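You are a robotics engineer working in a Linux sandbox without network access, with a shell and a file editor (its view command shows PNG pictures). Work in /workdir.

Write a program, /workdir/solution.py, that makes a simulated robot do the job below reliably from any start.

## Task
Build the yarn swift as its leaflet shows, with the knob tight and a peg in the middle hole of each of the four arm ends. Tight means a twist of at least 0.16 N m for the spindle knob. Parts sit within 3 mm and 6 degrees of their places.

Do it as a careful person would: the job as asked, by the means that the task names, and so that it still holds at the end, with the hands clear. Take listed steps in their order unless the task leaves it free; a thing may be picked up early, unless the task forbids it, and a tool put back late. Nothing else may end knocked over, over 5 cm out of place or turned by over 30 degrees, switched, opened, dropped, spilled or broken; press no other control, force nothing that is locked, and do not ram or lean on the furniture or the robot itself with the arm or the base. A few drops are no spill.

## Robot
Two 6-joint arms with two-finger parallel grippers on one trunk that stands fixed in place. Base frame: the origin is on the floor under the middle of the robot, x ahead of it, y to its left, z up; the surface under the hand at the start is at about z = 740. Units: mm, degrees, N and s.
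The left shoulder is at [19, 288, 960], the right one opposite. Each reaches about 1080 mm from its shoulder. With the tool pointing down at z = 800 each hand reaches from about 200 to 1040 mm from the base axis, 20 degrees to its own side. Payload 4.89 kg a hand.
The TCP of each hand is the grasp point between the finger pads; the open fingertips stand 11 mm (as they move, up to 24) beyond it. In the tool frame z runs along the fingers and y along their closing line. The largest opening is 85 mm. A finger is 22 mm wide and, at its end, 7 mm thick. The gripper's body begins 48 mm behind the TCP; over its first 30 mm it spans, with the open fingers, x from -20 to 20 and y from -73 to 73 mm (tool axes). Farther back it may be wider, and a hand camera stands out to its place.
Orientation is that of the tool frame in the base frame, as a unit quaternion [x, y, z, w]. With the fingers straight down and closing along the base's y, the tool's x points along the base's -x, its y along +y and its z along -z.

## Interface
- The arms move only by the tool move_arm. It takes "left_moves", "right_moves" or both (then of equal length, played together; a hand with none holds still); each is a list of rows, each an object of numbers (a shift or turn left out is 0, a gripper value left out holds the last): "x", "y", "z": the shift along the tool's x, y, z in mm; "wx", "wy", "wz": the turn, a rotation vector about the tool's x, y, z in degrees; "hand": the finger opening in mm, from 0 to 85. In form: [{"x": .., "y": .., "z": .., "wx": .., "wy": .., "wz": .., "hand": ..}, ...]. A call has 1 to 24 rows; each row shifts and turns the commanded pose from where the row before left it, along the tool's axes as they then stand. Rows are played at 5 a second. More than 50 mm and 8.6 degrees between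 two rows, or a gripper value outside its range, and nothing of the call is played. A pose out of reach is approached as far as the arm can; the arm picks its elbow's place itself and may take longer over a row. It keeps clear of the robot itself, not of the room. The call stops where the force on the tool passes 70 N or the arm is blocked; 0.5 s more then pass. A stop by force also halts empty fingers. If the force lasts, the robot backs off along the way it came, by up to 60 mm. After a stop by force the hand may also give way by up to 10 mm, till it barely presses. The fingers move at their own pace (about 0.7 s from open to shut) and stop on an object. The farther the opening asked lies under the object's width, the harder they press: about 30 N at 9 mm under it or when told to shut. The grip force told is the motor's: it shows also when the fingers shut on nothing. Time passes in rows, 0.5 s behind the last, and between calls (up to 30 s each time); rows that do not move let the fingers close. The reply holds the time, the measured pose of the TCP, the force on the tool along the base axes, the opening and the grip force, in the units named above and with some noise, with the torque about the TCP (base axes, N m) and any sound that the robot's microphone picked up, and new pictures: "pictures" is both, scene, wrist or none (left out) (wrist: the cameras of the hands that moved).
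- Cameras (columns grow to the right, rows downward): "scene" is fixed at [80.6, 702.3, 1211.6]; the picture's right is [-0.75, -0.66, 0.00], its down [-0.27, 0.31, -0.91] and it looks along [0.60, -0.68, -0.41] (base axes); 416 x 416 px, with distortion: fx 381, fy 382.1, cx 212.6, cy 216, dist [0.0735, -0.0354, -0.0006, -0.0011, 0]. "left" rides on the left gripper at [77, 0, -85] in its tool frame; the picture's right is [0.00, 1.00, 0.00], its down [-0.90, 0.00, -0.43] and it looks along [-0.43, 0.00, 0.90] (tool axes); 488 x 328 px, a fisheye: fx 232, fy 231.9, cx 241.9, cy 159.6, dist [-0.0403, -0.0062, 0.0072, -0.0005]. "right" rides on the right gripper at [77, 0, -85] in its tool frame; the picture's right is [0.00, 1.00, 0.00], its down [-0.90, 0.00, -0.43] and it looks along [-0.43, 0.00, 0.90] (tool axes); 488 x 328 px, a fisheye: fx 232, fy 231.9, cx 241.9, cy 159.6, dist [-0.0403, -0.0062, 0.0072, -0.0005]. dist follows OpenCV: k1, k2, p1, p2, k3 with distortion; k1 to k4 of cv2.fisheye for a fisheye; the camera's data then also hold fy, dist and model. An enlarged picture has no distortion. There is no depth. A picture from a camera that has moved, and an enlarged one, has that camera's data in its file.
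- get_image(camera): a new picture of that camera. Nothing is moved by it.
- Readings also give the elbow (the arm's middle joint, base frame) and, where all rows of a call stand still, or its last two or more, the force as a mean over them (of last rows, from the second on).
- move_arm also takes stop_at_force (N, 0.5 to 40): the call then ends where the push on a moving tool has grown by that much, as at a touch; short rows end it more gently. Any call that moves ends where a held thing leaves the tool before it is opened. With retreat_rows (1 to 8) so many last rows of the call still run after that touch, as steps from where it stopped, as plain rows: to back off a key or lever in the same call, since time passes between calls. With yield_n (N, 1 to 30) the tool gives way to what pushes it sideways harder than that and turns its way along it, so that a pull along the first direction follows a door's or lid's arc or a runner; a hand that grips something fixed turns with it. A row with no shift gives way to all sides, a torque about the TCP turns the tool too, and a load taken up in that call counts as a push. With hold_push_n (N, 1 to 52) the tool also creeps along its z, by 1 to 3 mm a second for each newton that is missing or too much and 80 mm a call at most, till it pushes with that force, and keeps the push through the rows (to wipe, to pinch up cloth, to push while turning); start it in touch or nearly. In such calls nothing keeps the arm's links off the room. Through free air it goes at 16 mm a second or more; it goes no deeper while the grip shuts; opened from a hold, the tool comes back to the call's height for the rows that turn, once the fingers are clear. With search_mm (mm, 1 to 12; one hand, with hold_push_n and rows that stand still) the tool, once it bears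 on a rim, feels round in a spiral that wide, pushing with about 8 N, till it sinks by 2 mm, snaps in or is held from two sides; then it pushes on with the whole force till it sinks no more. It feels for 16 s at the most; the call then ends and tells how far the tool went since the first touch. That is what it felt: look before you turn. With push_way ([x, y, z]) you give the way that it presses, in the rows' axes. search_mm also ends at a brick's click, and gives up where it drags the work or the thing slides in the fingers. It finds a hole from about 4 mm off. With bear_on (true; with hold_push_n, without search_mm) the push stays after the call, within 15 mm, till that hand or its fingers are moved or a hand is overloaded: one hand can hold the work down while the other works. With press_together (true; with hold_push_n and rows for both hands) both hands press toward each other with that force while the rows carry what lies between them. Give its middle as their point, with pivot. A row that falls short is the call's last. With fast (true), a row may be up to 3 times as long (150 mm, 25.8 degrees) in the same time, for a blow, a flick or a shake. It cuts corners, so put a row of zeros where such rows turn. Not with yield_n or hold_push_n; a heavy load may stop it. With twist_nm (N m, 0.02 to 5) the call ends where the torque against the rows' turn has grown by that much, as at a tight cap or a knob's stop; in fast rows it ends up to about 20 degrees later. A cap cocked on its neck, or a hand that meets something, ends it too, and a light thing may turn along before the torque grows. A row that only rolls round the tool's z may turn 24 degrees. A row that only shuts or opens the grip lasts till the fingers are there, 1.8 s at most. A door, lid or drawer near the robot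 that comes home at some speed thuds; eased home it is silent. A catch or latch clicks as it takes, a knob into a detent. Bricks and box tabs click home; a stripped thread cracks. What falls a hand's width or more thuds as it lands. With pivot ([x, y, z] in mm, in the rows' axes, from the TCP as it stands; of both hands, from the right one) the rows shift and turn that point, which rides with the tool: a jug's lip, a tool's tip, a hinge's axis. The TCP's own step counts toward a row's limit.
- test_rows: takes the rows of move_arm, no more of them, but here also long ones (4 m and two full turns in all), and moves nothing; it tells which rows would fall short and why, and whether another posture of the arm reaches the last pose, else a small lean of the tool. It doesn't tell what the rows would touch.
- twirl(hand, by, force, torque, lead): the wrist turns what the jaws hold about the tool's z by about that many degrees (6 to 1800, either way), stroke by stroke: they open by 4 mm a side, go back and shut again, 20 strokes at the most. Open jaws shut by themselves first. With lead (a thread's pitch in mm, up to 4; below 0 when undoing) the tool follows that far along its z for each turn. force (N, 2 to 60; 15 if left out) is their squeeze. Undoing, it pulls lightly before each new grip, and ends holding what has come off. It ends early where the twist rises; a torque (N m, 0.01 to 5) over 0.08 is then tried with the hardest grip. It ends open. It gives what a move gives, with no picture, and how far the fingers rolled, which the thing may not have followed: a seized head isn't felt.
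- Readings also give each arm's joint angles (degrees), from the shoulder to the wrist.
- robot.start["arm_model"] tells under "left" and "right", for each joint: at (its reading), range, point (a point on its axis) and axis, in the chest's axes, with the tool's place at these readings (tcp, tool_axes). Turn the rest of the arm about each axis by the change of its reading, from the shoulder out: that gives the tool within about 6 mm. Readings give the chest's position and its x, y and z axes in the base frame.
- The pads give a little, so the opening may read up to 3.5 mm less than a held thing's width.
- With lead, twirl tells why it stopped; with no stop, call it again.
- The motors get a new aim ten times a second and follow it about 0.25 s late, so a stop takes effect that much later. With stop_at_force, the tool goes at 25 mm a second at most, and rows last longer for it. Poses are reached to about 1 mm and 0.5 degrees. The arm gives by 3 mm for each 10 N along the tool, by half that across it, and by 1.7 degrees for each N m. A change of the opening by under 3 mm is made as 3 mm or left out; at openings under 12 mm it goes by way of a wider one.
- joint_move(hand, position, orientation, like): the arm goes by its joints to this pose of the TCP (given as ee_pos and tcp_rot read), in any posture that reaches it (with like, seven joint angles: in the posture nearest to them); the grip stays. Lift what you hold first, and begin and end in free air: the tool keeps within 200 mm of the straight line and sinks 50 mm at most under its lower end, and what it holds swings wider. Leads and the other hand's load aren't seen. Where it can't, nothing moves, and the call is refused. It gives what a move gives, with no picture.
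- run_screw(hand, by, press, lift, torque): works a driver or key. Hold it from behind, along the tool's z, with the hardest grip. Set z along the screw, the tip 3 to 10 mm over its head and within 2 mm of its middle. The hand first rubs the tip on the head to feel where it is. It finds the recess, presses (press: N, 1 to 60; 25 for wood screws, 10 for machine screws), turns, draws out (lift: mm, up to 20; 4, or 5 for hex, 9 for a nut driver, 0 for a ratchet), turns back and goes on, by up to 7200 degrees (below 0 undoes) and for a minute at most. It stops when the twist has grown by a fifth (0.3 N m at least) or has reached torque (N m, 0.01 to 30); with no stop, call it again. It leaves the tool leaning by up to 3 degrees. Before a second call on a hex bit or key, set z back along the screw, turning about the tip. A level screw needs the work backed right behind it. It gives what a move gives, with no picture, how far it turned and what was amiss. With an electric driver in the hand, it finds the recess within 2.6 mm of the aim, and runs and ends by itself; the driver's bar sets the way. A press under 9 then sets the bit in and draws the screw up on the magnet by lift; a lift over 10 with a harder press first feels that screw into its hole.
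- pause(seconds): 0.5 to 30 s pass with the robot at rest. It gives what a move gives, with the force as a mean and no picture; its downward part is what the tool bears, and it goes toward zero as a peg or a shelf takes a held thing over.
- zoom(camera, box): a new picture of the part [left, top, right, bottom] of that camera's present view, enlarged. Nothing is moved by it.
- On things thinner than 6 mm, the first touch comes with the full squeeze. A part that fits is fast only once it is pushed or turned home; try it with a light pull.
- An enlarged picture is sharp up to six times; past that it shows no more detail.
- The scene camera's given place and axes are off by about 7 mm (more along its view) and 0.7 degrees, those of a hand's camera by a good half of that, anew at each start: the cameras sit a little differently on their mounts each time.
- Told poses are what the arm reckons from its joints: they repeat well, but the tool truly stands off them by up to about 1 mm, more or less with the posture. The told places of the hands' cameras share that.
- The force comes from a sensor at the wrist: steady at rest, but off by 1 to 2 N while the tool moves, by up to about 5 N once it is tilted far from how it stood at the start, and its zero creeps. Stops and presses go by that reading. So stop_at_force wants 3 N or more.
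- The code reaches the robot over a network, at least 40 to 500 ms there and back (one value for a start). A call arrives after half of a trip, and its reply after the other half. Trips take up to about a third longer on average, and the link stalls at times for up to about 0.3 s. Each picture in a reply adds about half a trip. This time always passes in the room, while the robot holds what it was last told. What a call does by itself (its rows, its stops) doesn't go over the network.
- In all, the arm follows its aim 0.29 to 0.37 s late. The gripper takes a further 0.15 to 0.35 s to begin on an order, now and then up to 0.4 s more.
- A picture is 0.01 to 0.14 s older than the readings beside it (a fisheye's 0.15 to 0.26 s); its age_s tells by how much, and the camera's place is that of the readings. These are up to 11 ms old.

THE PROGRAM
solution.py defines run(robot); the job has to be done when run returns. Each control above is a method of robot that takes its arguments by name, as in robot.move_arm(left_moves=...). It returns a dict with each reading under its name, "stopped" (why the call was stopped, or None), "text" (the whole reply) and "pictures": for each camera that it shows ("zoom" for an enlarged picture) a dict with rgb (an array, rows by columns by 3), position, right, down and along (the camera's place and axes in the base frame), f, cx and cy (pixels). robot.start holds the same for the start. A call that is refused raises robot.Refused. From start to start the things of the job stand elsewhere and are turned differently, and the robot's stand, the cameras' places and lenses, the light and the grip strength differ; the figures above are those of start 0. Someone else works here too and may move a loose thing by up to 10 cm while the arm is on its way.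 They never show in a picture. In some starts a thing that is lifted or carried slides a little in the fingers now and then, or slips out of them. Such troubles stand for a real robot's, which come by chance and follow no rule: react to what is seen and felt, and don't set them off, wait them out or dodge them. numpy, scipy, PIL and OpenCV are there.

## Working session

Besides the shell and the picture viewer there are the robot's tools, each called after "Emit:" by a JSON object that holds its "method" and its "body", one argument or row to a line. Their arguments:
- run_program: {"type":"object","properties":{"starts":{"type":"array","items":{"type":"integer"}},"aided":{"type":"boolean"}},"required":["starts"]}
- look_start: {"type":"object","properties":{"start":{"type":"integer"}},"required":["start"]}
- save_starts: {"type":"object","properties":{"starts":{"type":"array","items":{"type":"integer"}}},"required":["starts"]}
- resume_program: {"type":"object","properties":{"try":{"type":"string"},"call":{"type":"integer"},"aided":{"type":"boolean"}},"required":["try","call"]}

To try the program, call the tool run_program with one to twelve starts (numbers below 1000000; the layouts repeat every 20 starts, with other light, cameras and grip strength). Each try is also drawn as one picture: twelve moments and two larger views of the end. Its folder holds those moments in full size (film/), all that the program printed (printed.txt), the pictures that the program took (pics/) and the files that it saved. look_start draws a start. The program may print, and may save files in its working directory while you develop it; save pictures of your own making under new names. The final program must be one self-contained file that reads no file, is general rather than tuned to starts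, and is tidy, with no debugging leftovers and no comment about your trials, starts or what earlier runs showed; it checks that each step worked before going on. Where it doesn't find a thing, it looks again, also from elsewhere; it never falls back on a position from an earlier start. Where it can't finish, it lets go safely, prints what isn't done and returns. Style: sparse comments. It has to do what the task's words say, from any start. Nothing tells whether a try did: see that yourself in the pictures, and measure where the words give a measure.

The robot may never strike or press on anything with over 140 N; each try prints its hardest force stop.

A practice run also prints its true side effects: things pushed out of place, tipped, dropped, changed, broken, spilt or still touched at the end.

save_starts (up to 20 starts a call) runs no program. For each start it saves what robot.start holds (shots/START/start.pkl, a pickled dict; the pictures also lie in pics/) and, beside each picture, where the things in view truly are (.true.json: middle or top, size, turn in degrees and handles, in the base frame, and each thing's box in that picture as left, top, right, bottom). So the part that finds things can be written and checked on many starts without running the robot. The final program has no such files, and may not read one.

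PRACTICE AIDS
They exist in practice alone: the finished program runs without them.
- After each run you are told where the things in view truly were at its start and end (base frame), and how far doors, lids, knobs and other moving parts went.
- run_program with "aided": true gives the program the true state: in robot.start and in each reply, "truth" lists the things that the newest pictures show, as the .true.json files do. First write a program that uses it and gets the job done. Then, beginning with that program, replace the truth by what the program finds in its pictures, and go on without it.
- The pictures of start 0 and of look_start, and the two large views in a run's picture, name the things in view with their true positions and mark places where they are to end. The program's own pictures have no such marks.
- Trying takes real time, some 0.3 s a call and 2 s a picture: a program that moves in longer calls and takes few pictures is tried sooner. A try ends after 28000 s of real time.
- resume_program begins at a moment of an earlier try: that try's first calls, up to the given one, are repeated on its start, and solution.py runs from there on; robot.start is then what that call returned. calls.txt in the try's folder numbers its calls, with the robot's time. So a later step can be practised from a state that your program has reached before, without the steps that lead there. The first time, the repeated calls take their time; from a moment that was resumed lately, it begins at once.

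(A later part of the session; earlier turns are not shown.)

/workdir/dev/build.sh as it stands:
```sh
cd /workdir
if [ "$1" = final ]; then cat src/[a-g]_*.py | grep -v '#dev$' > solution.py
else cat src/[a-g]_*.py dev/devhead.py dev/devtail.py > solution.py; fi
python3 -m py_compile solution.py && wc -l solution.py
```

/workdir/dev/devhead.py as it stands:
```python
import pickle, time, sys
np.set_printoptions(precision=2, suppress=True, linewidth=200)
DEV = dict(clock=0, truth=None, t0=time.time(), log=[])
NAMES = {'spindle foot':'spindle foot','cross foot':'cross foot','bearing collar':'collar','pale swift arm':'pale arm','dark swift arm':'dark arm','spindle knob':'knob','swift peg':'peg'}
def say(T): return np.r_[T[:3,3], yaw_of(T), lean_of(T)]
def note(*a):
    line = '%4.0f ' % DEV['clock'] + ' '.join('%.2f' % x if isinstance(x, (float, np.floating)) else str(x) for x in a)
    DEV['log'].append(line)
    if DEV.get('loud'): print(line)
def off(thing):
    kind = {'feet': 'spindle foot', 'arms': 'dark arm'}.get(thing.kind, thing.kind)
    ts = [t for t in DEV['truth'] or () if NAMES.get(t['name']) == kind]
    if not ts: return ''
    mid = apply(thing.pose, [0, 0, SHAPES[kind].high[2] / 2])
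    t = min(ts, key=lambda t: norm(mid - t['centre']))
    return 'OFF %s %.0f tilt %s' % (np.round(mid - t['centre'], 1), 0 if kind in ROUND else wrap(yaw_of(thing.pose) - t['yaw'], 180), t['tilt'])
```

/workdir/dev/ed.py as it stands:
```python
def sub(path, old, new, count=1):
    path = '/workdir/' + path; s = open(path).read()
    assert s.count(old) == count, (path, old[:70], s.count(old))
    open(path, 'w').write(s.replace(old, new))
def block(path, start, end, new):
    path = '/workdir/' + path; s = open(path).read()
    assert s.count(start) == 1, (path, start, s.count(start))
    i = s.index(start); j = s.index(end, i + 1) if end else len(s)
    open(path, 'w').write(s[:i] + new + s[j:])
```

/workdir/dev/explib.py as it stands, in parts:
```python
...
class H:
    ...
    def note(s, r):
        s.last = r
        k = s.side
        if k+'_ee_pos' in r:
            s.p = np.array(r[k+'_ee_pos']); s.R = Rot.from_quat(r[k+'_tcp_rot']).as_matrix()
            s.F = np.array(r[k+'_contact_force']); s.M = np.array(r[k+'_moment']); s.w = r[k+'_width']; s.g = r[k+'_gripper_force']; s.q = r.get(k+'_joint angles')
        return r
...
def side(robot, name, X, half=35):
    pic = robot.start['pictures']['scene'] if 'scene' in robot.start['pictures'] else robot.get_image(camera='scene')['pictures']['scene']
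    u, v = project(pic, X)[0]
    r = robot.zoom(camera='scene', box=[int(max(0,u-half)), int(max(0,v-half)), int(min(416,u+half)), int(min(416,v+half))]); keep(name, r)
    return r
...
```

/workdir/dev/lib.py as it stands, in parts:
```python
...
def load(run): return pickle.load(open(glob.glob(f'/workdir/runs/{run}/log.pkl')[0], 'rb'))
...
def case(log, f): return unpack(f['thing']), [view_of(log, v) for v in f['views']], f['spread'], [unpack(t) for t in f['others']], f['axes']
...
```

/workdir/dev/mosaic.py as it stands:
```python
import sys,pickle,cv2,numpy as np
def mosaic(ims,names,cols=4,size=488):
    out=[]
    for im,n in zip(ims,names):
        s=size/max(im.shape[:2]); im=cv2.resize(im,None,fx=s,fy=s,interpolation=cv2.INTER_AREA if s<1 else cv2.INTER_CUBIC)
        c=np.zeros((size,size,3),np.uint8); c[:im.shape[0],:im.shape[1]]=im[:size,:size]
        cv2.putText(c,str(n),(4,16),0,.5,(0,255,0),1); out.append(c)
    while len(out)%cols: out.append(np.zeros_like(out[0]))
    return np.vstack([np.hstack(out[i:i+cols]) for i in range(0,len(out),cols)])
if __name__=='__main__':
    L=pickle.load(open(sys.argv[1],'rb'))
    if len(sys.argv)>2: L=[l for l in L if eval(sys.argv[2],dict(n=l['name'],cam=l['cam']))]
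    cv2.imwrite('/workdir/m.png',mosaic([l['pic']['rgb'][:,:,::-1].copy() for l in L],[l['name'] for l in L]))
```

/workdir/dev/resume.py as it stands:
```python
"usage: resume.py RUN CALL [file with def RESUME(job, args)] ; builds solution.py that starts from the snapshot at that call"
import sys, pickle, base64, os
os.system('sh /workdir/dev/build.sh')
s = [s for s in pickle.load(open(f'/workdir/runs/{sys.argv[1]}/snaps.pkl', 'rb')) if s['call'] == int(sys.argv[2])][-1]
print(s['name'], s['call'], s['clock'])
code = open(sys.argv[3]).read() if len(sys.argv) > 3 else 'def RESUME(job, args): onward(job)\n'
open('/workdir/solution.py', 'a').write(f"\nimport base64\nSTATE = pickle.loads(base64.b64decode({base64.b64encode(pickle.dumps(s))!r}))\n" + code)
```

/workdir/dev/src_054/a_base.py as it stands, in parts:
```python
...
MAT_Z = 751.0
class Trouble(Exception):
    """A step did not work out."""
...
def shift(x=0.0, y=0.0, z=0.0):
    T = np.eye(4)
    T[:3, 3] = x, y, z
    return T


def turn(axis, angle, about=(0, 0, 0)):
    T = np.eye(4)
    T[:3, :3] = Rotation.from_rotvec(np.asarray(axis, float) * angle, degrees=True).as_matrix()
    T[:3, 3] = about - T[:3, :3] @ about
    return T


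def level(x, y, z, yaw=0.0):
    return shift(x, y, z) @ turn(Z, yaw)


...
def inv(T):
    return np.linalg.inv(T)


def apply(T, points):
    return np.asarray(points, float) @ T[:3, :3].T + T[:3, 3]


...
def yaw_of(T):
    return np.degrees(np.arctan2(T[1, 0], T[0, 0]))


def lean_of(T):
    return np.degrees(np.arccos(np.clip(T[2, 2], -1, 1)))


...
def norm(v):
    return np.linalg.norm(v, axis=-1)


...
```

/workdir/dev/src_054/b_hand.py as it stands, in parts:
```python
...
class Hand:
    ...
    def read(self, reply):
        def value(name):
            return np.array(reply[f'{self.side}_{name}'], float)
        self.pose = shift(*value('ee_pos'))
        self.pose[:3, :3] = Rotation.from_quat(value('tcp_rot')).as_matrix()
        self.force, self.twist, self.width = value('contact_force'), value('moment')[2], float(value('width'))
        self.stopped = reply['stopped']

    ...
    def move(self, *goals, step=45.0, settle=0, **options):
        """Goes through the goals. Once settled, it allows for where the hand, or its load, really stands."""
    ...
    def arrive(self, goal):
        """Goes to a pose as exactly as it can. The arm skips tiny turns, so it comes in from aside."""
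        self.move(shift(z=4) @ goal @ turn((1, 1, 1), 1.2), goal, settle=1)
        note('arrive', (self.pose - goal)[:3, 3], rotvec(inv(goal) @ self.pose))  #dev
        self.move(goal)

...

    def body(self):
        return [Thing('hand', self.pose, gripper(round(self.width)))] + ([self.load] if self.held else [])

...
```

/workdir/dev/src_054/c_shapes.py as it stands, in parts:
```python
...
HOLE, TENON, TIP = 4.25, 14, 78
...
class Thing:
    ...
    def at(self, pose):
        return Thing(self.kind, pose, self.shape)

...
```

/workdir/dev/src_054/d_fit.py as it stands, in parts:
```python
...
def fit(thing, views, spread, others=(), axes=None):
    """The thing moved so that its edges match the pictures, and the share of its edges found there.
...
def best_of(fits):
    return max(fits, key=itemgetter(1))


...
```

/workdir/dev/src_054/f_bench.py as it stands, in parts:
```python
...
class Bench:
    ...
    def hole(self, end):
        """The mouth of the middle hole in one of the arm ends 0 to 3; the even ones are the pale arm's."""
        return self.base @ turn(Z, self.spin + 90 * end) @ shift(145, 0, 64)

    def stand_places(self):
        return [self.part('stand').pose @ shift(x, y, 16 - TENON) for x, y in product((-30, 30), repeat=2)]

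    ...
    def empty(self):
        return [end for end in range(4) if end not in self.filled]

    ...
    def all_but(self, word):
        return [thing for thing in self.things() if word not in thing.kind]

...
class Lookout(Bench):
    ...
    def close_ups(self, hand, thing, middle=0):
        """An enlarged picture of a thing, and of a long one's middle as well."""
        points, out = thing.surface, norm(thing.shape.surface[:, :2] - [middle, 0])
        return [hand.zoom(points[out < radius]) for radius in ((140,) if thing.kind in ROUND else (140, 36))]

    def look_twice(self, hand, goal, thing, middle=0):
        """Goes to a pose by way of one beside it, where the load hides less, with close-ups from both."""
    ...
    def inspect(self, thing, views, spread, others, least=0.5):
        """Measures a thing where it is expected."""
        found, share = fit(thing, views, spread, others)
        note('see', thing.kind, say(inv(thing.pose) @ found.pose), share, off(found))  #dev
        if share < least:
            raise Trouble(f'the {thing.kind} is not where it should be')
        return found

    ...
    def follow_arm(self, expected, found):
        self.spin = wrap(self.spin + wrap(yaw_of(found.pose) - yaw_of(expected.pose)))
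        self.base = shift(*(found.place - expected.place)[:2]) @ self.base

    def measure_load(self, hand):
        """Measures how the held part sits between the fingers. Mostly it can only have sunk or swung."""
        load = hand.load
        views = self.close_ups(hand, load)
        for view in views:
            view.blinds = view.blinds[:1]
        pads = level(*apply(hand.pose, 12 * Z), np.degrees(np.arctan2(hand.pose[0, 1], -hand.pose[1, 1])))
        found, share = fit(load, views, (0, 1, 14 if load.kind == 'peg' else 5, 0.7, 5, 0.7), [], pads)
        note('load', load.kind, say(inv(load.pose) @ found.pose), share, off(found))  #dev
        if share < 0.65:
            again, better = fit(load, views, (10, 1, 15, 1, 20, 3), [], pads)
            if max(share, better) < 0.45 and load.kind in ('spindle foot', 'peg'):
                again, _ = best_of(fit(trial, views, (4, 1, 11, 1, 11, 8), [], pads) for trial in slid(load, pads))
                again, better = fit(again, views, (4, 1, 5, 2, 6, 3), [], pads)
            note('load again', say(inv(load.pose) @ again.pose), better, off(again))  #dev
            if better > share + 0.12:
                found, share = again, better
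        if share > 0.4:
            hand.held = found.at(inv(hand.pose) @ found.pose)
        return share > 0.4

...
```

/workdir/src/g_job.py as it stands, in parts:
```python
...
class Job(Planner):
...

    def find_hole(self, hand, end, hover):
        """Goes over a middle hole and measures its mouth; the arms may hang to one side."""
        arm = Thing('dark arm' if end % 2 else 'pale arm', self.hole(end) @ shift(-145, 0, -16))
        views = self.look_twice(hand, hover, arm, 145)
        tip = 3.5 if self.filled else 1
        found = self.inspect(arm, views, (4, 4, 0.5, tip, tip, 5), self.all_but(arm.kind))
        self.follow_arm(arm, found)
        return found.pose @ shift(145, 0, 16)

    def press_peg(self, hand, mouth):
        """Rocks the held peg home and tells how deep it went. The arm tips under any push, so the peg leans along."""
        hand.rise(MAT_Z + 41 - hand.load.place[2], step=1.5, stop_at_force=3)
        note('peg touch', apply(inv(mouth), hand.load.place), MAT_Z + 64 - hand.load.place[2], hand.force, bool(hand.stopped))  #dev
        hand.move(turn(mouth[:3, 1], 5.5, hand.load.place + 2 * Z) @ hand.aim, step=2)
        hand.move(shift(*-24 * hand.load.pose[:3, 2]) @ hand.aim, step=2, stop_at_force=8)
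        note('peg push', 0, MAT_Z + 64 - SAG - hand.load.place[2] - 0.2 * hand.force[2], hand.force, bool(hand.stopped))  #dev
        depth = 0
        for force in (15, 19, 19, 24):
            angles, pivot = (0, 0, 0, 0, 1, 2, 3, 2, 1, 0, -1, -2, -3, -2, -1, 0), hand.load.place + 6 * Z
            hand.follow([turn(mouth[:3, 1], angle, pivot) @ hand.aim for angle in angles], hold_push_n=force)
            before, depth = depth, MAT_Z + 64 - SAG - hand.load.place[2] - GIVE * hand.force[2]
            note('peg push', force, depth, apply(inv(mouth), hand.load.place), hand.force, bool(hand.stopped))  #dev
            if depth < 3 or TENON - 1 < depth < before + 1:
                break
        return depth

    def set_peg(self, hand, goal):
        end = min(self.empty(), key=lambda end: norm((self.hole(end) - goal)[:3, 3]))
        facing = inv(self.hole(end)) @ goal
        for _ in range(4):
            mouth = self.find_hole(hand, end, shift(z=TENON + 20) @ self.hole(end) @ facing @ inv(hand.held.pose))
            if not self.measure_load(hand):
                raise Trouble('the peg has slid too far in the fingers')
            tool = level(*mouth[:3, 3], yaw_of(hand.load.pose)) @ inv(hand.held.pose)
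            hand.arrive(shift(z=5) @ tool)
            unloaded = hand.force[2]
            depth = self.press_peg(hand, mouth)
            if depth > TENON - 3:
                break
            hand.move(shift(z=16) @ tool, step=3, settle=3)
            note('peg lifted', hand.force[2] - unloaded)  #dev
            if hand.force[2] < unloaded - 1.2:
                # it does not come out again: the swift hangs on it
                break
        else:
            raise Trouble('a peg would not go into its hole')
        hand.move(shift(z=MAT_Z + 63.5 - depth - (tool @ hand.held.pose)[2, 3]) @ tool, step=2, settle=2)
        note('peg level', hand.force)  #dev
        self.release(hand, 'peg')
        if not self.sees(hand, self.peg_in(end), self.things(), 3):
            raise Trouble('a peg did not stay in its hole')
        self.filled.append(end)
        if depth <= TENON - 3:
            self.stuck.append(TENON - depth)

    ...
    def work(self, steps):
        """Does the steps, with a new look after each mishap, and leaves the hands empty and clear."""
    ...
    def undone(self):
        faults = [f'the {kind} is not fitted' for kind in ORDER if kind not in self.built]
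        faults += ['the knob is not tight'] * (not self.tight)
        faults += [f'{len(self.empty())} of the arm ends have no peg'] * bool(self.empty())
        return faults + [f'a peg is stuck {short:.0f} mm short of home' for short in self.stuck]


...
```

```bash
cd /workdir && cat > /tmp/t3.py <<'EOF'
exec(open('/workdir/dev/lib.py').read())
import glob
R = {}
for path in sorted(glob.glob('/workdir/runs/03[3-6]*/log.pkl') + glob.glob('/workdir/runs/04[15]*/log.pkl') + glob.glob('/workdir/runs/051*/log.pkl')):
    log = load(path.split('/')[-2])
    for f in log['fits']:
        if f['thing'][0] == 'peg' and f['axes'] is not None and f['spread'][4] == 5 and f['spread'][2] == 14 and f['truth']:
            t, vs, sp, o, ax = case(log, f)
            tr = min((x for x in f['truth'] if x['name'] == 'swift peg'), key=lambda x: norm(apply(t.pose, [0, 0, 57.5]) - x['centre']))
            if tr['tilt'] > 3 or t.place[2] < 815: continue
            ref, _ = fit(t, vs, (0, 1, 14, 0.7, 0.6, 0.7), o, ax)
            for a in (0, -1.5, 1.5, -3, 3, -5, 5):
                p = t.at(ax @ turn(Y, a) @ inv(ax) @ t.pose)
                res = [fit(p, vs, (0, 1, 14, 0.7, s, 0.7), o, ax) for s in (0.7, 5)]
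                R.setdefault(a, []).append([x for g, s in res for x in (norm((g.place - ref.place)[:2]), s)])
pickle.dump(R, open('/tmp/R.pkl', 'wb'))
for a, r in R.items():
    r = np.array(r); line = '%4.1f n=%d narrow>1.2: %2d (share %.2f) wide>1.2: %2d |' % (a, len(r), (r[:, 0] > 1.2).sum(), np.median(r[:, 1]), (r[:, 2] > 1.2).sum())
    for bias in (0, 0.05, 0.1): line += ' bias %.2f: %2d' % (bias, (np.where(r[:, 3] > r[:, 1] + bias, r[:, 2], r[:, 0]) > 1.2).sum())
    print(line)
EOF
timeout 570 python3 /tmp/t3.py
```

```text
 0.0 n=110 narrow>1.2:  0 (share 0.82) wide>1.2:  1 | bias 0.00:  0 bias 0.05:  0 bias 0.10:  0
-1.5 n=110 narrow>1.2: 61 (share 0.69) wide>1.2:  1 | bias 0.00:  2 bias 0.05:  6 bias 0.10: 12
 1.5 n=110 narrow>1.2: 47 (share 0.67) wide>1.2:  2 | bias 0.00:  2 bias 0.05:  5 bias 0.10:  9
-3.0 n=110 narrow>1.2: 110 (share 0.57) wide>1.2:  5 | bias 0.00:  6 bias 0.05: 10 bias 0.10: 14
 3.0 n=110 narrow>1.2: 110 (share 0.54) wide>1.2:  1 | bias 0.00:  3 bias 0.05:  3 bias 0.10:  8
-5.0 n=110 narrow>1.2: 110 (share 0.50) wide>1.2: 19 | bias 0.00: 19 bias 0.05: 19 bias 0.10: 23
 5.0 n=110 narrow>1.2: 110 (share 0.51) wide>1.2:  0 | bias 0.00:  1 bias 0.05:  2 bias 0.10:  6
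```

```bash
cd /workdir && cat > /tmp/t4.py <<'EOF'
exec(open('/workdir/dev/lib.py').read())
import glob
H, L = [], {}
for path in sorted(glob.glob('/workdir/runs/03[3-6]*/log.pkl') + glob.glob('/workdir/runs/04[15]*/log.pkl') + glob.glob('/workdir/runs/051*/log.pkl')):
    log = load(path.split('/')[-2])
    for f in log['fits']:
        k, sp = f['thing'][0], tuple(f['spread'])
        if 'arm' in k and sp == (4, 4, 0.5, 1, 1, 5):
            t, vs, _, o, ax = case(log, f)
            a, s = fit(t, vs, sp, o); b, s2 = fit(t, vs, (4, 4, 0.5, 3.5, 3.5, 5), o); c, s3 = fit(t, vs[2:], (6, 6, 0.5, 3.5, 3.5, 5), o)
            H.append([*(apply(b.pose, (145, 0, 16)) - apply(a.pose, (145, 0, 16))), s, s2, s3])
        if k != 'peg' and f['axes'] is not None and sp == (0, 1, 5, 0.7, 5, 0.7):
            t, vs, _, o, ax = case(log, f)
            a, s = fit(t, vs, sp, o, ax); b, s2 = fit(t, vs, (0, 1, 5, 0.7, 0.7, 0.7), o, ax)
            L.setdefault(k, []).append([norm((a.place - b.place)[:2]), abs(lean_of(a.pose) - lean_of(b.pose)), s, s2])
H = np.array(H); print('holes', len(H), 'max diff', np.abs(H[:, :3]).max(0), 'min shares', H[:, 3:].min(0), 'median', np.median(H[:, 3:], 0))
for k, r in L.items():
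    r = np.array(r); w = r[:, 3] >= r[:, 2]
    print(k, len(r), 'narrow wins', w.sum(), 'max diff then', r[w, :2].max(0), 'else', r[~w, :2].max(0))
EOF
timeout 570 python3 /tmp/t4.py
```

```text
holes 28 max diff [0.38 0.63 0.82] min shares [0.77 0.76 0.73] median [0.88 0.89 0.9 ]
knob 22 narrow wins 6 max diff then [0.39 1.07] else [1.07 3.46]
spindle foot 20 narrow wins 9 max diff then [3.44 2.24] else [0.88 0.6 ]
cross foot 17 narrow wins 8 max diff then [0.2  0.67] else [1.25 3.71]
collar 17 narrow wins 9 max diff then [0.26 0.82] else [0.58 1.65]
pale arm 18 narrow wins 9 max diff then [0.29 0.99] else [1.43 4.55]
dark arm 22 narrow wins 9 max diff then [0.14 0.48] else [2.67 7.26]
```

```bash
cd /workdir && cat > /tmp/e4.py <<'EOF'
exec(open('/workdir/dev/ed.py').read())
sub('src/f_bench.py', "        found, share = fit(load, views, (0, 1, 14 if load.kind == 'peg' else 5, 0.7, 5, 0.7), [], pads)\n",
"""        sink, swings = (14, (0.7, 5)) if load.kind == 'peg' else (5, (5,))
        found, share = best_of(fit(load, views, (0, 1, sink, 0.7, swing, 0.7), [], pads) for swing in swings)
""")
sub('src/f_bench.py', '''    def stand_places(self):''', '''    def arm_at(self, end):
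        return Thing('dark arm' if end % 2 else 'pale arm', self.hole(end) @ shift(-145, 0, -16))

    def stand_places(self):''')
block('src/g_job.py', "    def find_hole(self, hand, end, hover):", "    def press_peg(self, hand, mouth):", '''    def find_hole(self, hand, end, hover):
        """Goes over a middle hole and measures its mouth; the arms may hang to one side."""
        arm = self.arm_at(end)
        views = self.look_twice(hand, hover, arm, 145)
        found = self.inspect(arm, views, (4, 4, 0.5, 3.5, 3.5, 5), self.all_but(arm.kind))
        self.follow_arm(arm, found)
        return found.pose @ shift(145, 0, 16)

''')
block('src/g_job.py', "    def set_peg(self, hand, goal):", "        else:\n            raise Trouble('a peg would not go", '''    def draw_peg(self, hand, end, tool):
        """Lifts a peg that did not go home, and tells whether the arm stayed behind."""
        hand.move(shift(z=20) @ tool, step=3, settle=3)
        arm = self.arm_at(end)
        found, share = fit(arm, self.close_ups(hand, arm, 145), (7, 7, 0.5, 3.5, 3.5, 5), self.all_but(arm.kind))
        note('peg lifted', say(inv(arm.pose) @ found.pose), share, off(found), hand.force)  #dev
        if share > 0.5:
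            self.follow_arm(arm, found)
        return share > 0.5

    def set_peg(self, hand, goal):
        end = min(self.empty(), key=lambda end: norm((self.hole(end) - goal)[:3, 3]))
        facing = inv(self.hole(end)) @ goal
        for aside in (0, 0, 2, -2):
            mouth = self.find_hole(hand, end, shift(z=TENON + 20) @ self.hole(end) @ facing @ inv(hand.held.pose))
            if not self.measure_load(hand):
                raise Trouble('the peg has slid too far in the fingers')
            tool = level(*mouth[:3, 3], yaw_of(hand.load.pose)) @ inv(hand.held.pose) @ shift(aside)
            hand.arrive(shift(z=5) @ tool)
            depth = self.press_peg(hand, mouth)
            if depth > TENON - 3 or not self.draw_peg(hand, end, tool):
                break
''')
EOF
python3 /tmp/e4.py && sh dev/build.sh && python3 dev/undef.py && grep -n "set_peg  call" runs/051_start121/notes.txt
cat > /tmp/r2.py <<'EOF'
def RESUME(job, args):
    # first peg: a forced miss; second peg: a seated peg judged as not in
    count = [0]
    measure, press = Job.measure_load, Job.press_peg
    def bad_measure(self, hand):
        ok = measure(self, hand); count[0] += 1
        if count[0] == 1:
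            pads = shift(z=12); hand.held = hand.held.at(pads @ turn(Y, 2.3) @ inv(pads) @ hand.held.pose); note('SABOTAGE swing')
        return ok
    Job.measure_load = bad_measure
    job.set_peg(*args)
    def bad_press(self, hand, mouth):
        d = press(self, hand, mouth); Job.press_peg = press; note('SABOTAGE depth'); return 2.0
    Job.press_peg = bad_press
    job.tight = True; job.work([job.set_pegs]); print('left', job.undone())
EOF
```

```text
1724 solution.py
undefined {'STATE'}
attrs {'__dict__'}
unused {None, 'sys', '__name__', '__getattr__', '_', 'onward'}
134: 545 -- set_peg  call 370
148: 585 -- set_peg  call 394
164: 627 -- set_peg  call 418
188: 706 -- set_peg  call 457
```

```bash
cd /workdir && python3 dev/resume.py 051_start121 370 /tmp/r2.py
```

```text
1724 solution.py
set_peg 370 545.1
```

Emit:
{"method": "resume_program", "body": {
  "try": "051_start121",
  "call": 370,
  "aided": true
}}

```text
start 121: the program ran to its end; ended at 805 s after 138 calls; force stops 0; side effects: none; picture: runs/057_start121/film.png
truly, at the start (base frame, mm): spindle foot middle [887.0, -127.0, 790.0], turned 89.0 degrees; cross foot middle [851.0, 212.0, 760.0], turned -86.0 degrees; bearing collar middle [732.0, 284.0, 766.0], turned -125.0 degrees; pale swift arm middle [625.0, 200.0, 759.0], turned -90.0 degrees; dark swift arm middle [683.0, -185.0, 759.0], turned -90.0 degrees; swift peg middle [777.0, -266.0, 810.0], turned -90.0 degrees; swift peg middle [776.0, -326.0, 810.0], turned -90.0 degrees; swift peg middle [837.0, -266.0, 810.0], turned -90.0 degrees; swift peg middle [836.0, -326.0, 810.0], turned -90.0 degrees; spindle knob middle [748.0, -137.0, 764.0], turned 74.0 degrees; swift board middle [759.0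, 9.0, 753.0], turned -90.0 degrees
truly, at the end (base frame, mm): spindle foot middle [730.0, 54.0, 790.0], turned 122.0 degrees; cross foot middle [730.0, 54.0, 760.0], turned -148.0 degrees; bearing collar middle [730.0, 54.0, 784.0], turned -148.0 degrees; pale swift arm middle [731.0, 54.0, 807.0], turned 122.0 degrees; dark swift arm middle [730.0, 54.0, 807.0], turned 32.0 degrees; swift peg middle [852.0, 130.0, 859.0], turned 77.0 degrees; swift peg middle [652.0, 178.0, 859.0], turned 77.0 degrees; swift peg middle [610.0, -21.0, 859.0], turned -73.0 degrees; swift peg middle [806.0, -67.0, 859.0], turned 167.0 degrees; spindle knob middle [730.0, 54.0, 830.0], turned 82.0 degrees
left ['a peg is stuck 12 mm short of home']
clock 805 real 1288
```

```bash
cd /workdir && grep -v "lands\|arrive\|see peg" $(ls -d runs/*_start121 | tail -1)/notes.txt | cut -c1-140 | head -70
```

```text
 546 -- set_peg  call 3
 552 see dark arm [-0.14 -1.43 -0.04 -0.56  0.49] 0.89 OFF [-1.  -0.1 -0. ] -0 tilt 0
 552 load peg [-0.1  -0.26  0.07 -0.    0.48] 0.82 OFF [-0.6  0.1 -0.4] 0 tilt 0
 552 SABOTAGE swing
 559 peg touch [  0.24  -0.26 -10.93] 11.73 [-0.2  0.8  2.1] True
 563 peg push 0 0.62 [-0.2  0.1  4.1] True
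 567 peg push 15 1.89 [ -1.61   0.82 -15.82] [-1.4 -0.3 13.6] False
 571 peg lifted [-0.14 -0.02 -0.01  0.3   0.35] 0.94 OFF [-1.   0.1 -0. ] 0 tilt 0 [-0.1  0.  -0.1]
 575 see dark arm [ 0.72  0.18 -0.06 -0.06  1.11] 0.95 OFF [-1.5 -0.3 -0.1] -0 tilt 0
 575 load peg [ 0.42  0.52 -0.05 -0.    0.37] 0.85 OFF [-1.   0.6  0.4] 0 tilt 1
 582 peg touch [  0.1    0.16 -15.79] 15.28 [0.  0.2 2. ] True
 587 peg push 0 8.24 [-0.4 -0.3  4.1] True
 591 peg push 15 15.97 [ -1.86  -1.44 -30.74] [-1.5 -1.  11.5] False
 595 peg push 19 20.78 [ -2.31  -1.54 -36.75] [-4.3 -2.  17.5] False
 599 peg push 19 20.92 [ -2.87  -2.01 -36.61] [-3.7 -1.3 16.1] False
 602 peg level [ 0.3 -0.3  2.5]
 605 sees peg 0.89
 605 -- set_pegs  call 38
 605 -- pick peg call 38
 617 gripped peg right 14.40 [-0.1  0.3  0.4]
 618 -- set_peg  call 45
 624 see pale arm [-0.54  1.1   0.06  0.29  0.94] 0.95 OFF [-1.6  0.7  0.1] 0 tilt 0
 624 load peg [-0.27 -0.45 -0.16  0.    0.23] 0.88 OFF [-0.7 -0.1 -0.6] 0 tilt 0
 631 peg touch [  0.17   0.63 -15.22] 15.46 [-0.2 -0.2  0.9] True
 636 peg push 0 14.33 [-0.6 -0.4  3.8] True
 640 peg push 15 15.36 [  0.07   2.08 -29.84] [ 0.4 -2.2 13.7] False
 644 peg push 19 19.02 [  0.09   2.35 -34.25] [ 1.2 -3.1 17.5] False
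 648 peg push 19 20.36 [  0.15   2.63 -35.47] [ 1.4 -2.6 16.9] False
 652 peg push 24 19.79 [ -0.05   3.   -36.04] [ 1.8 -2.8 22.6] False
 652 SABOTAGE depth
 658 peg lifted [ 2.63  3.47  0.03 -2.64  3.45] 0.48 OFF [  6.4  -2.5 -24. ] -2 tilt 1 [-0.8  0.  -6.3]
 660 peg level [-0.4  0.  -5.9]
 663 sees peg 0.93
 663 -- pick peg call 68
 675 gripped peg right 14.40 [-0.1  0.3  0.3]
 677 -- set_peg  call 75
 688 see pale arm [-1.61 -1.05  0.04  0.07  0.78] 0.93 OFF [-1.1 -0.3  0. ] 0 tilt 0
 688 load peg [0.01 0.12 0.64 0.   0.1 ] 0.85 OFF [-1.2  0.5  0.7] 0 tilt 0
 695 peg touch [  0.1    0.02 -13.29] 13.96 [0.4 0.1 1.5] True
 700 peg push 0 13.63 [0.1 0.5 3.8] True
 704 peg push 15 14.28 [ -1.23  -0.82 -28.47] [-1.2  2.7 14.2] False
 708 peg push 19 18.52 [ -1.63  -1.1  -33.37] [-0.1  2.5 17.5] False
 712 peg push 19 18.99 [ -1.73  -1.29 -33.96] [-1.3  2.5 18.1] False
 715 peg level [-1.1  2.   3.1]
 718 sees peg 0.95
 718 -- turn_arms  call 95
 726 see arms [ 0.19 -2.74 -0.64  0.45  0.42] 0.91 OFF [ 0.5 -0.5 -0.6] -0 tilt 1
 726 see feet [-0.16 -0.01  0.    0.65  0.  ] 0.74 OFF [ 0.4 -1.4  0. ] -0 tilt 0
 733 gripped pale arm left 30.00 [-0.3  0.   0.7]
 745 see arms [-0.45  0.66 -0.44  1.16  0.26] 0.68 OFF [ 0.2 -0.7 -0.4] 1 tilt 0
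 745 see feet [-0.06 -0.17 -0.04 -0.3   0.  ] 0.69 OFF [-0.  -1.8 -0. ] -0 tilt 0
 745 -- pick peg call 107
 762 gripped peg right 14.40 [-0.2  0.6 -0.1]
 764 -- set_peg  call 116
 770 see dark arm [ 0.32 -1.3  -0.04 -1.31  0.72] 0.87 OFF [-1.   0.3 -0. ] -0 tilt 0
 770 load peg [-0.05  0.43  0.46  0.    0.05] 0.90 OFF [-1.3  0.6  1. ] 0 tilt 0
 777 peg touch [  0.15  -0.87 -14.22] 13.84 [-0.1  0.3  1.6] True
 782 peg push 0 5.80 [-0.3 -0.3  3.2] True
 786 peg push 15 14.92 [ -2.41  -0.75 -29.37] [-2.  -1.  10.4] False
 790 peg push 19 18.88 [ -3.28  -0.9  -34.67] [-4.8 -2.  17.1] False
 794 peg push 19 19.35 [ -3.43  -0.85 -34.87] [-3.8 -1.1 15.8] False
 796 peg level [1.2 0.7 3.2]
 800 sees peg 0.84
```

```bash
cd /workdir && cat > /tmp/e5.py <<'EOF'
exec(open('/workdir/dev/ed.py').read())
sub('src/f_bench.py', '''    def arm_at(self, end):
        return Thing('dark arm' if end % 2 else 'pale arm', self.hole(end) @ shift(-145, 0, -16))

''', '')
sub('src/g_job.py', "        arm = self.arm_at(end)\n        views = self.look_twice", "        arm = Thing('dark arm' if end % 2 else 'pale arm', self.hole(end) @ shift(-145, 0, -16))\n        views = self.look_twice")
block('src/g_job.py', "    def draw_peg(self, hand, end, tool):", "    def set_peg(self, hand, goal):", '')
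sub('src/g_job.py', '''            depth = self.press_peg(hand, mouth)
            if depth > TENON - 3 or not self.draw_peg(hand, end, tool):
                break
''', '''            unloaded = hand.weight()
            depth = self.press_peg(hand, mouth)
            if depth > TENON - 3:
                break
            hand.move(shift(z=16) @ tool, step=3, settle=2)
            note('peg lifted', hand.weight(), unloaded)  #dev
            if hand.weight() > unloaded + 2:
                # it does not come out again: the swift hangs on it
                break
''')
sub('src/g_job.py', "        hand.move(shift(z=MAT_Z + 63.5 - depth - (tool @ hand.held.pose)[2, 3]) @ tool, step=2, settle=2)\n",
"        hand.move(shift(z=MAT_Z + 64 - max(depth, TENON) - (tool @ hand.held.pose)[2, 3]) @ tool, step=2, settle=2)\n")
sub('src/b_hand.py', '''    def body(self):''', '''    def weight(self):
        self.read(self.robot.pause(seconds=0.5))
        return -self.force[2]

    def body(self):''')
EOF
python3 /tmp/e5.py && sh dev/build.sh && python3 dev/undef.py; sed -n '/def find_hole/,/def set_pegs/p' src/g_job.py | grep -v '#dev$'; python3 dev/resume.py 051_start121 370 /tmp/r2.py
```

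```text
1721 solution.py
undefined {'STATE'}
attrs {'__dict__'}
unused {None, 'sys', '_', 'onward', '__name__', '__getattr__'}
    def find_hole(self, hand, end, hover):
        """Goes over a middle hole and measures its mouth; the arms may hang to one side."""
        arm = Thing('dark arm' if end % 2 else 'pale arm', self.hole(end) @ shift(-145, 0, -16))
        views = self.look_twice(hand, hover, arm, 145)
        found = self.inspect(arm, views, (4, 4, 0.5, 3.5, 3.5, 5), self.all_but(arm.kind))
        self.follow_arm(arm, found)
        return found.pose @ shift(145, 0, 16)

    def press_peg(self, hand, mouth):
        """Rocks the held peg home and tells how deep it went. The arm tips under any push, so the peg leans along."""
        hand.rise(MAT_Z + 41 - hand.load.place[2], step=1.5, stop_at_force=3)
        hand.move(turn(mouth[:3, 1], 5.5, hand.load.place + 2 * Z) @ hand.aim, step=2)
        hand.move(shift(*-24 * hand.load.pose[:3, 2]) @ hand.aim, step=2, stop_at_force=8)
        depth = 0
        for force in (15, 19, 19, 24):
            angles, pivot = (0, 0, 0, 0, 1, 2, 3, 2, 1, 0, -1, -2, -3, -2, -1, 0), hand.load.place + 6 * Z
            hand.follow([turn(mouth[:3, 1], angle, pivot) @ hand.aim for angle in angles], hold_push_n=force)
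            before, depth = depth, MAT_Z + 64 - SAG - hand.load.place[2] - GIVE * hand.force[2]
            if depth < 3 or TENON - 1 < depth < before + 1:
                break
        return depth

    def set_peg(self, hand, goal):
        end = min(self.empty(), key=lambda end: norm((self.hole(end) - goal)[:3, 3]))
        facing = inv(self.hole(end)) @ goal
        for aside in (0, 0, 2, -2):
            mouth = self.find_hole(hand, end, shift(z=TENON + 20) @ self.hole(end) @ facing @ inv(hand.held.pose))
            if not self.measure_load(hand):
                raise Trouble('the peg has slid too far in the fingers')
            tool = level(*mouth[:3, 3], yaw_of(hand.load.pose)) @ inv(hand.held.pose) @ shift(aside)
            hand.arrive(shift(z=5) @ tool)
            unloaded = hand.weight()
            depth = self.press_peg(hand, mouth)
            if depth > TENON - 3:
                break
            hand.move(shift(z=16) @ tool, step=3, settle=2)
            if hand.weight() > unloaded + 2:
                # it does not come out again: the swift hangs on it
                break
        else:
            raise Trouble('a peg would not go into its hole')
        hand.move(shift(z=MAT_Z + 64 - max(depth, TENON) - (tool @ hand.held.pose)[2, 3]) @ tool, step=2, settle=2)
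        self.release(hand, 'peg')
        if not self.sees(hand, self.peg_in(end), self.things(), 3):
            raise Trouble('a peg did not stay in its hole')
        self.filled.append(end)
        if depth <= TENON - 3:
            self.stuck.append(TENON - depth)

    def set_pegs(self):
1721 solution.py
set_peg 370 545.1
```

Emit:
{"method": "resume_program", "body": {
  "try": "051_start121",
  "call": 370,
  "aided": true
}}

```text
start 121: the program ran to its end; ended at 816 s after 143 calls; force stops 0; side effects: none; picture: runs/058_start121/film.png
truly, at the start (base frame, mm): spindle foot middle [887.0, -127.0, 790.0], turned 89.0 degrees; cross foot middle [851.0, 212.0, 760.0], turned -86.0 degrees; bearing collar middle [732.0, 284.0, 766.0], turned -125.0 degrees; pale swift arm middle [625.0, 200.0, 759.0], turned -90.0 degrees; dark swift arm middle [683.0, -185.0, 759.0], turned -90.0 degrees; swift peg middle [777.0, -266.0, 810.0], turned -90.0 degrees; swift peg middle [776.0, -326.0, 810.0], turned -90.0 degrees; swift peg middle [837.0, -266.0, 810.0], turned -90.0 degrees; swift peg middle [836.0, -326.0, 810.0], turned -90.0 degrees; spindle knob middle [748.0, -137.0, 764.0], turned 74.0 degrees; swift board middle [759.0, 9.0, 753.0], turned -90.0 degrees
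truly, at the end (base frame, mm): spindle foot middle [730.0, 56.0, 790.0], turned 121.0 degrees; cross foot middle [729.0, 56.0, 760.0], turned -149.0 degrees; bearing collar middle [730.0, 56.0, 784.0], turned -177.0 degrees; pale swift arm middle [730.0, 56.0, 807.0], turned 122.0 degrees; dark swift arm middle [730.0, 56.0, 807.0], turned 32.0 degrees; swift peg middle [851.0, 132.0, 859.0], turned 77.0 degrees; swift peg middle [652.0, 180.0, 859.0], turned 78.0 degrees; swift peg middle [609.0, -20.0, 859.0], turned -73.0 degrees; swift peg middle [806.0, -65.0, 859.0], turned 167.0 degrees; spindle knob middle [730.0, 56.0, 830.0], turned 82.0 degrees
left ['a peg is stuck 12 mm short of home']
clock 816 real 486
```

```bash
cd /workdir && grep "SABOT\|peg push [12]\|lifted\|peg level\|sees\|TROUBLE\|Error" $(ls -d runs/*_start121 | tail -1)/notes.txt | cut -c1-110 | head -40
```

```text
 552 SABOTAGE swing
 568 peg push 15 1.43 [ -1.54  -0.15 -14.87] [-1.6 -0.9 14.3] False
 572 peg lifted 0.10 -0.20
 594 peg push 15 16.11 [ -2.98  -0.69 -28.45] [-1.4 -0.3 10.2] False
 598 peg push 19 19.31 [ -3.69  -0.85 -32.72] [-4.4 -1.8 15.6] False
 602 peg push 19 19.35 [ -4.05  -0.87 -32.83] [-4.6 -3.  15.9] False
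 605 peg level [2.5 1.9 2.3]
 608 sees peg 0.97
 644 peg push 15 14.85 [  0.08   1.24 -28.93] [ 0.1 -1.2 14.6] False
 648 peg push 19 18.71 [ -0.51   2.01 -33.5 ] [ 0.8 -2.8 18.1] False
 652 peg push 19 20.03 [ -0.56   1.87 -34.92] [ 0.6 -2.2 18.6] False
 656 peg push 24 19.49 [ -0.55   2.1  -35.22] [ 0.9 -2.8 22.8] False
 656 SABOTAGE depth
 662 peg lifted 6.00 -0.00
 667 peg level [ 0.5 -0.3 -3.5]
 670 sees peg 0.95
 713 peg push 15 14.37 [ -1.16  -1.59 -28.73] [-0.8  2.5 13. ] False
 717 peg push 19 18.65 [ -1.37  -1.49 -33.85] [-1.1  3.4 17.2] False
 721 peg push 19 19.15 [ -1.44  -1.78 -34.35] [-0.8  3.3 17.2] False
 724 peg level [-1.2  2.5  1.9]
 727 sees peg 0.95
 796 peg push 15 15.84 [ -3.76   0.9  -35.55] [-2.6 -1.  11.3] False
 800 peg push 19 19.82 [ -4.93   1.21 -40.18] [-2.8 -1.3 14.8] False
 804 peg push 19 19.91 [ -5.33   1.36 -40.53] [-2.9 -1.3 16.2] False
 807 peg level [-1.3 -0.7  3.2]
 810 sees peg 0.98
```

```bash
cd /workdir && sed -i 's/if depth < 3 or TENON - 1 < depth < before + 1:/if depth < 5 or TENON - 1 < depth < before + 1:/' src/g_job.py && sh dev/build.sh final && python3 dev/undef.py; awk 'length>120' solution.py; grep -n "note(\|truth" solution.py; cp solution.py dev/final_059.py; rm -rf dev/src_059; cp -r src dev/src_059
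```

```text
1622 solution.py
undefined set()
attrs set()
unused {'_', 'run'}
```

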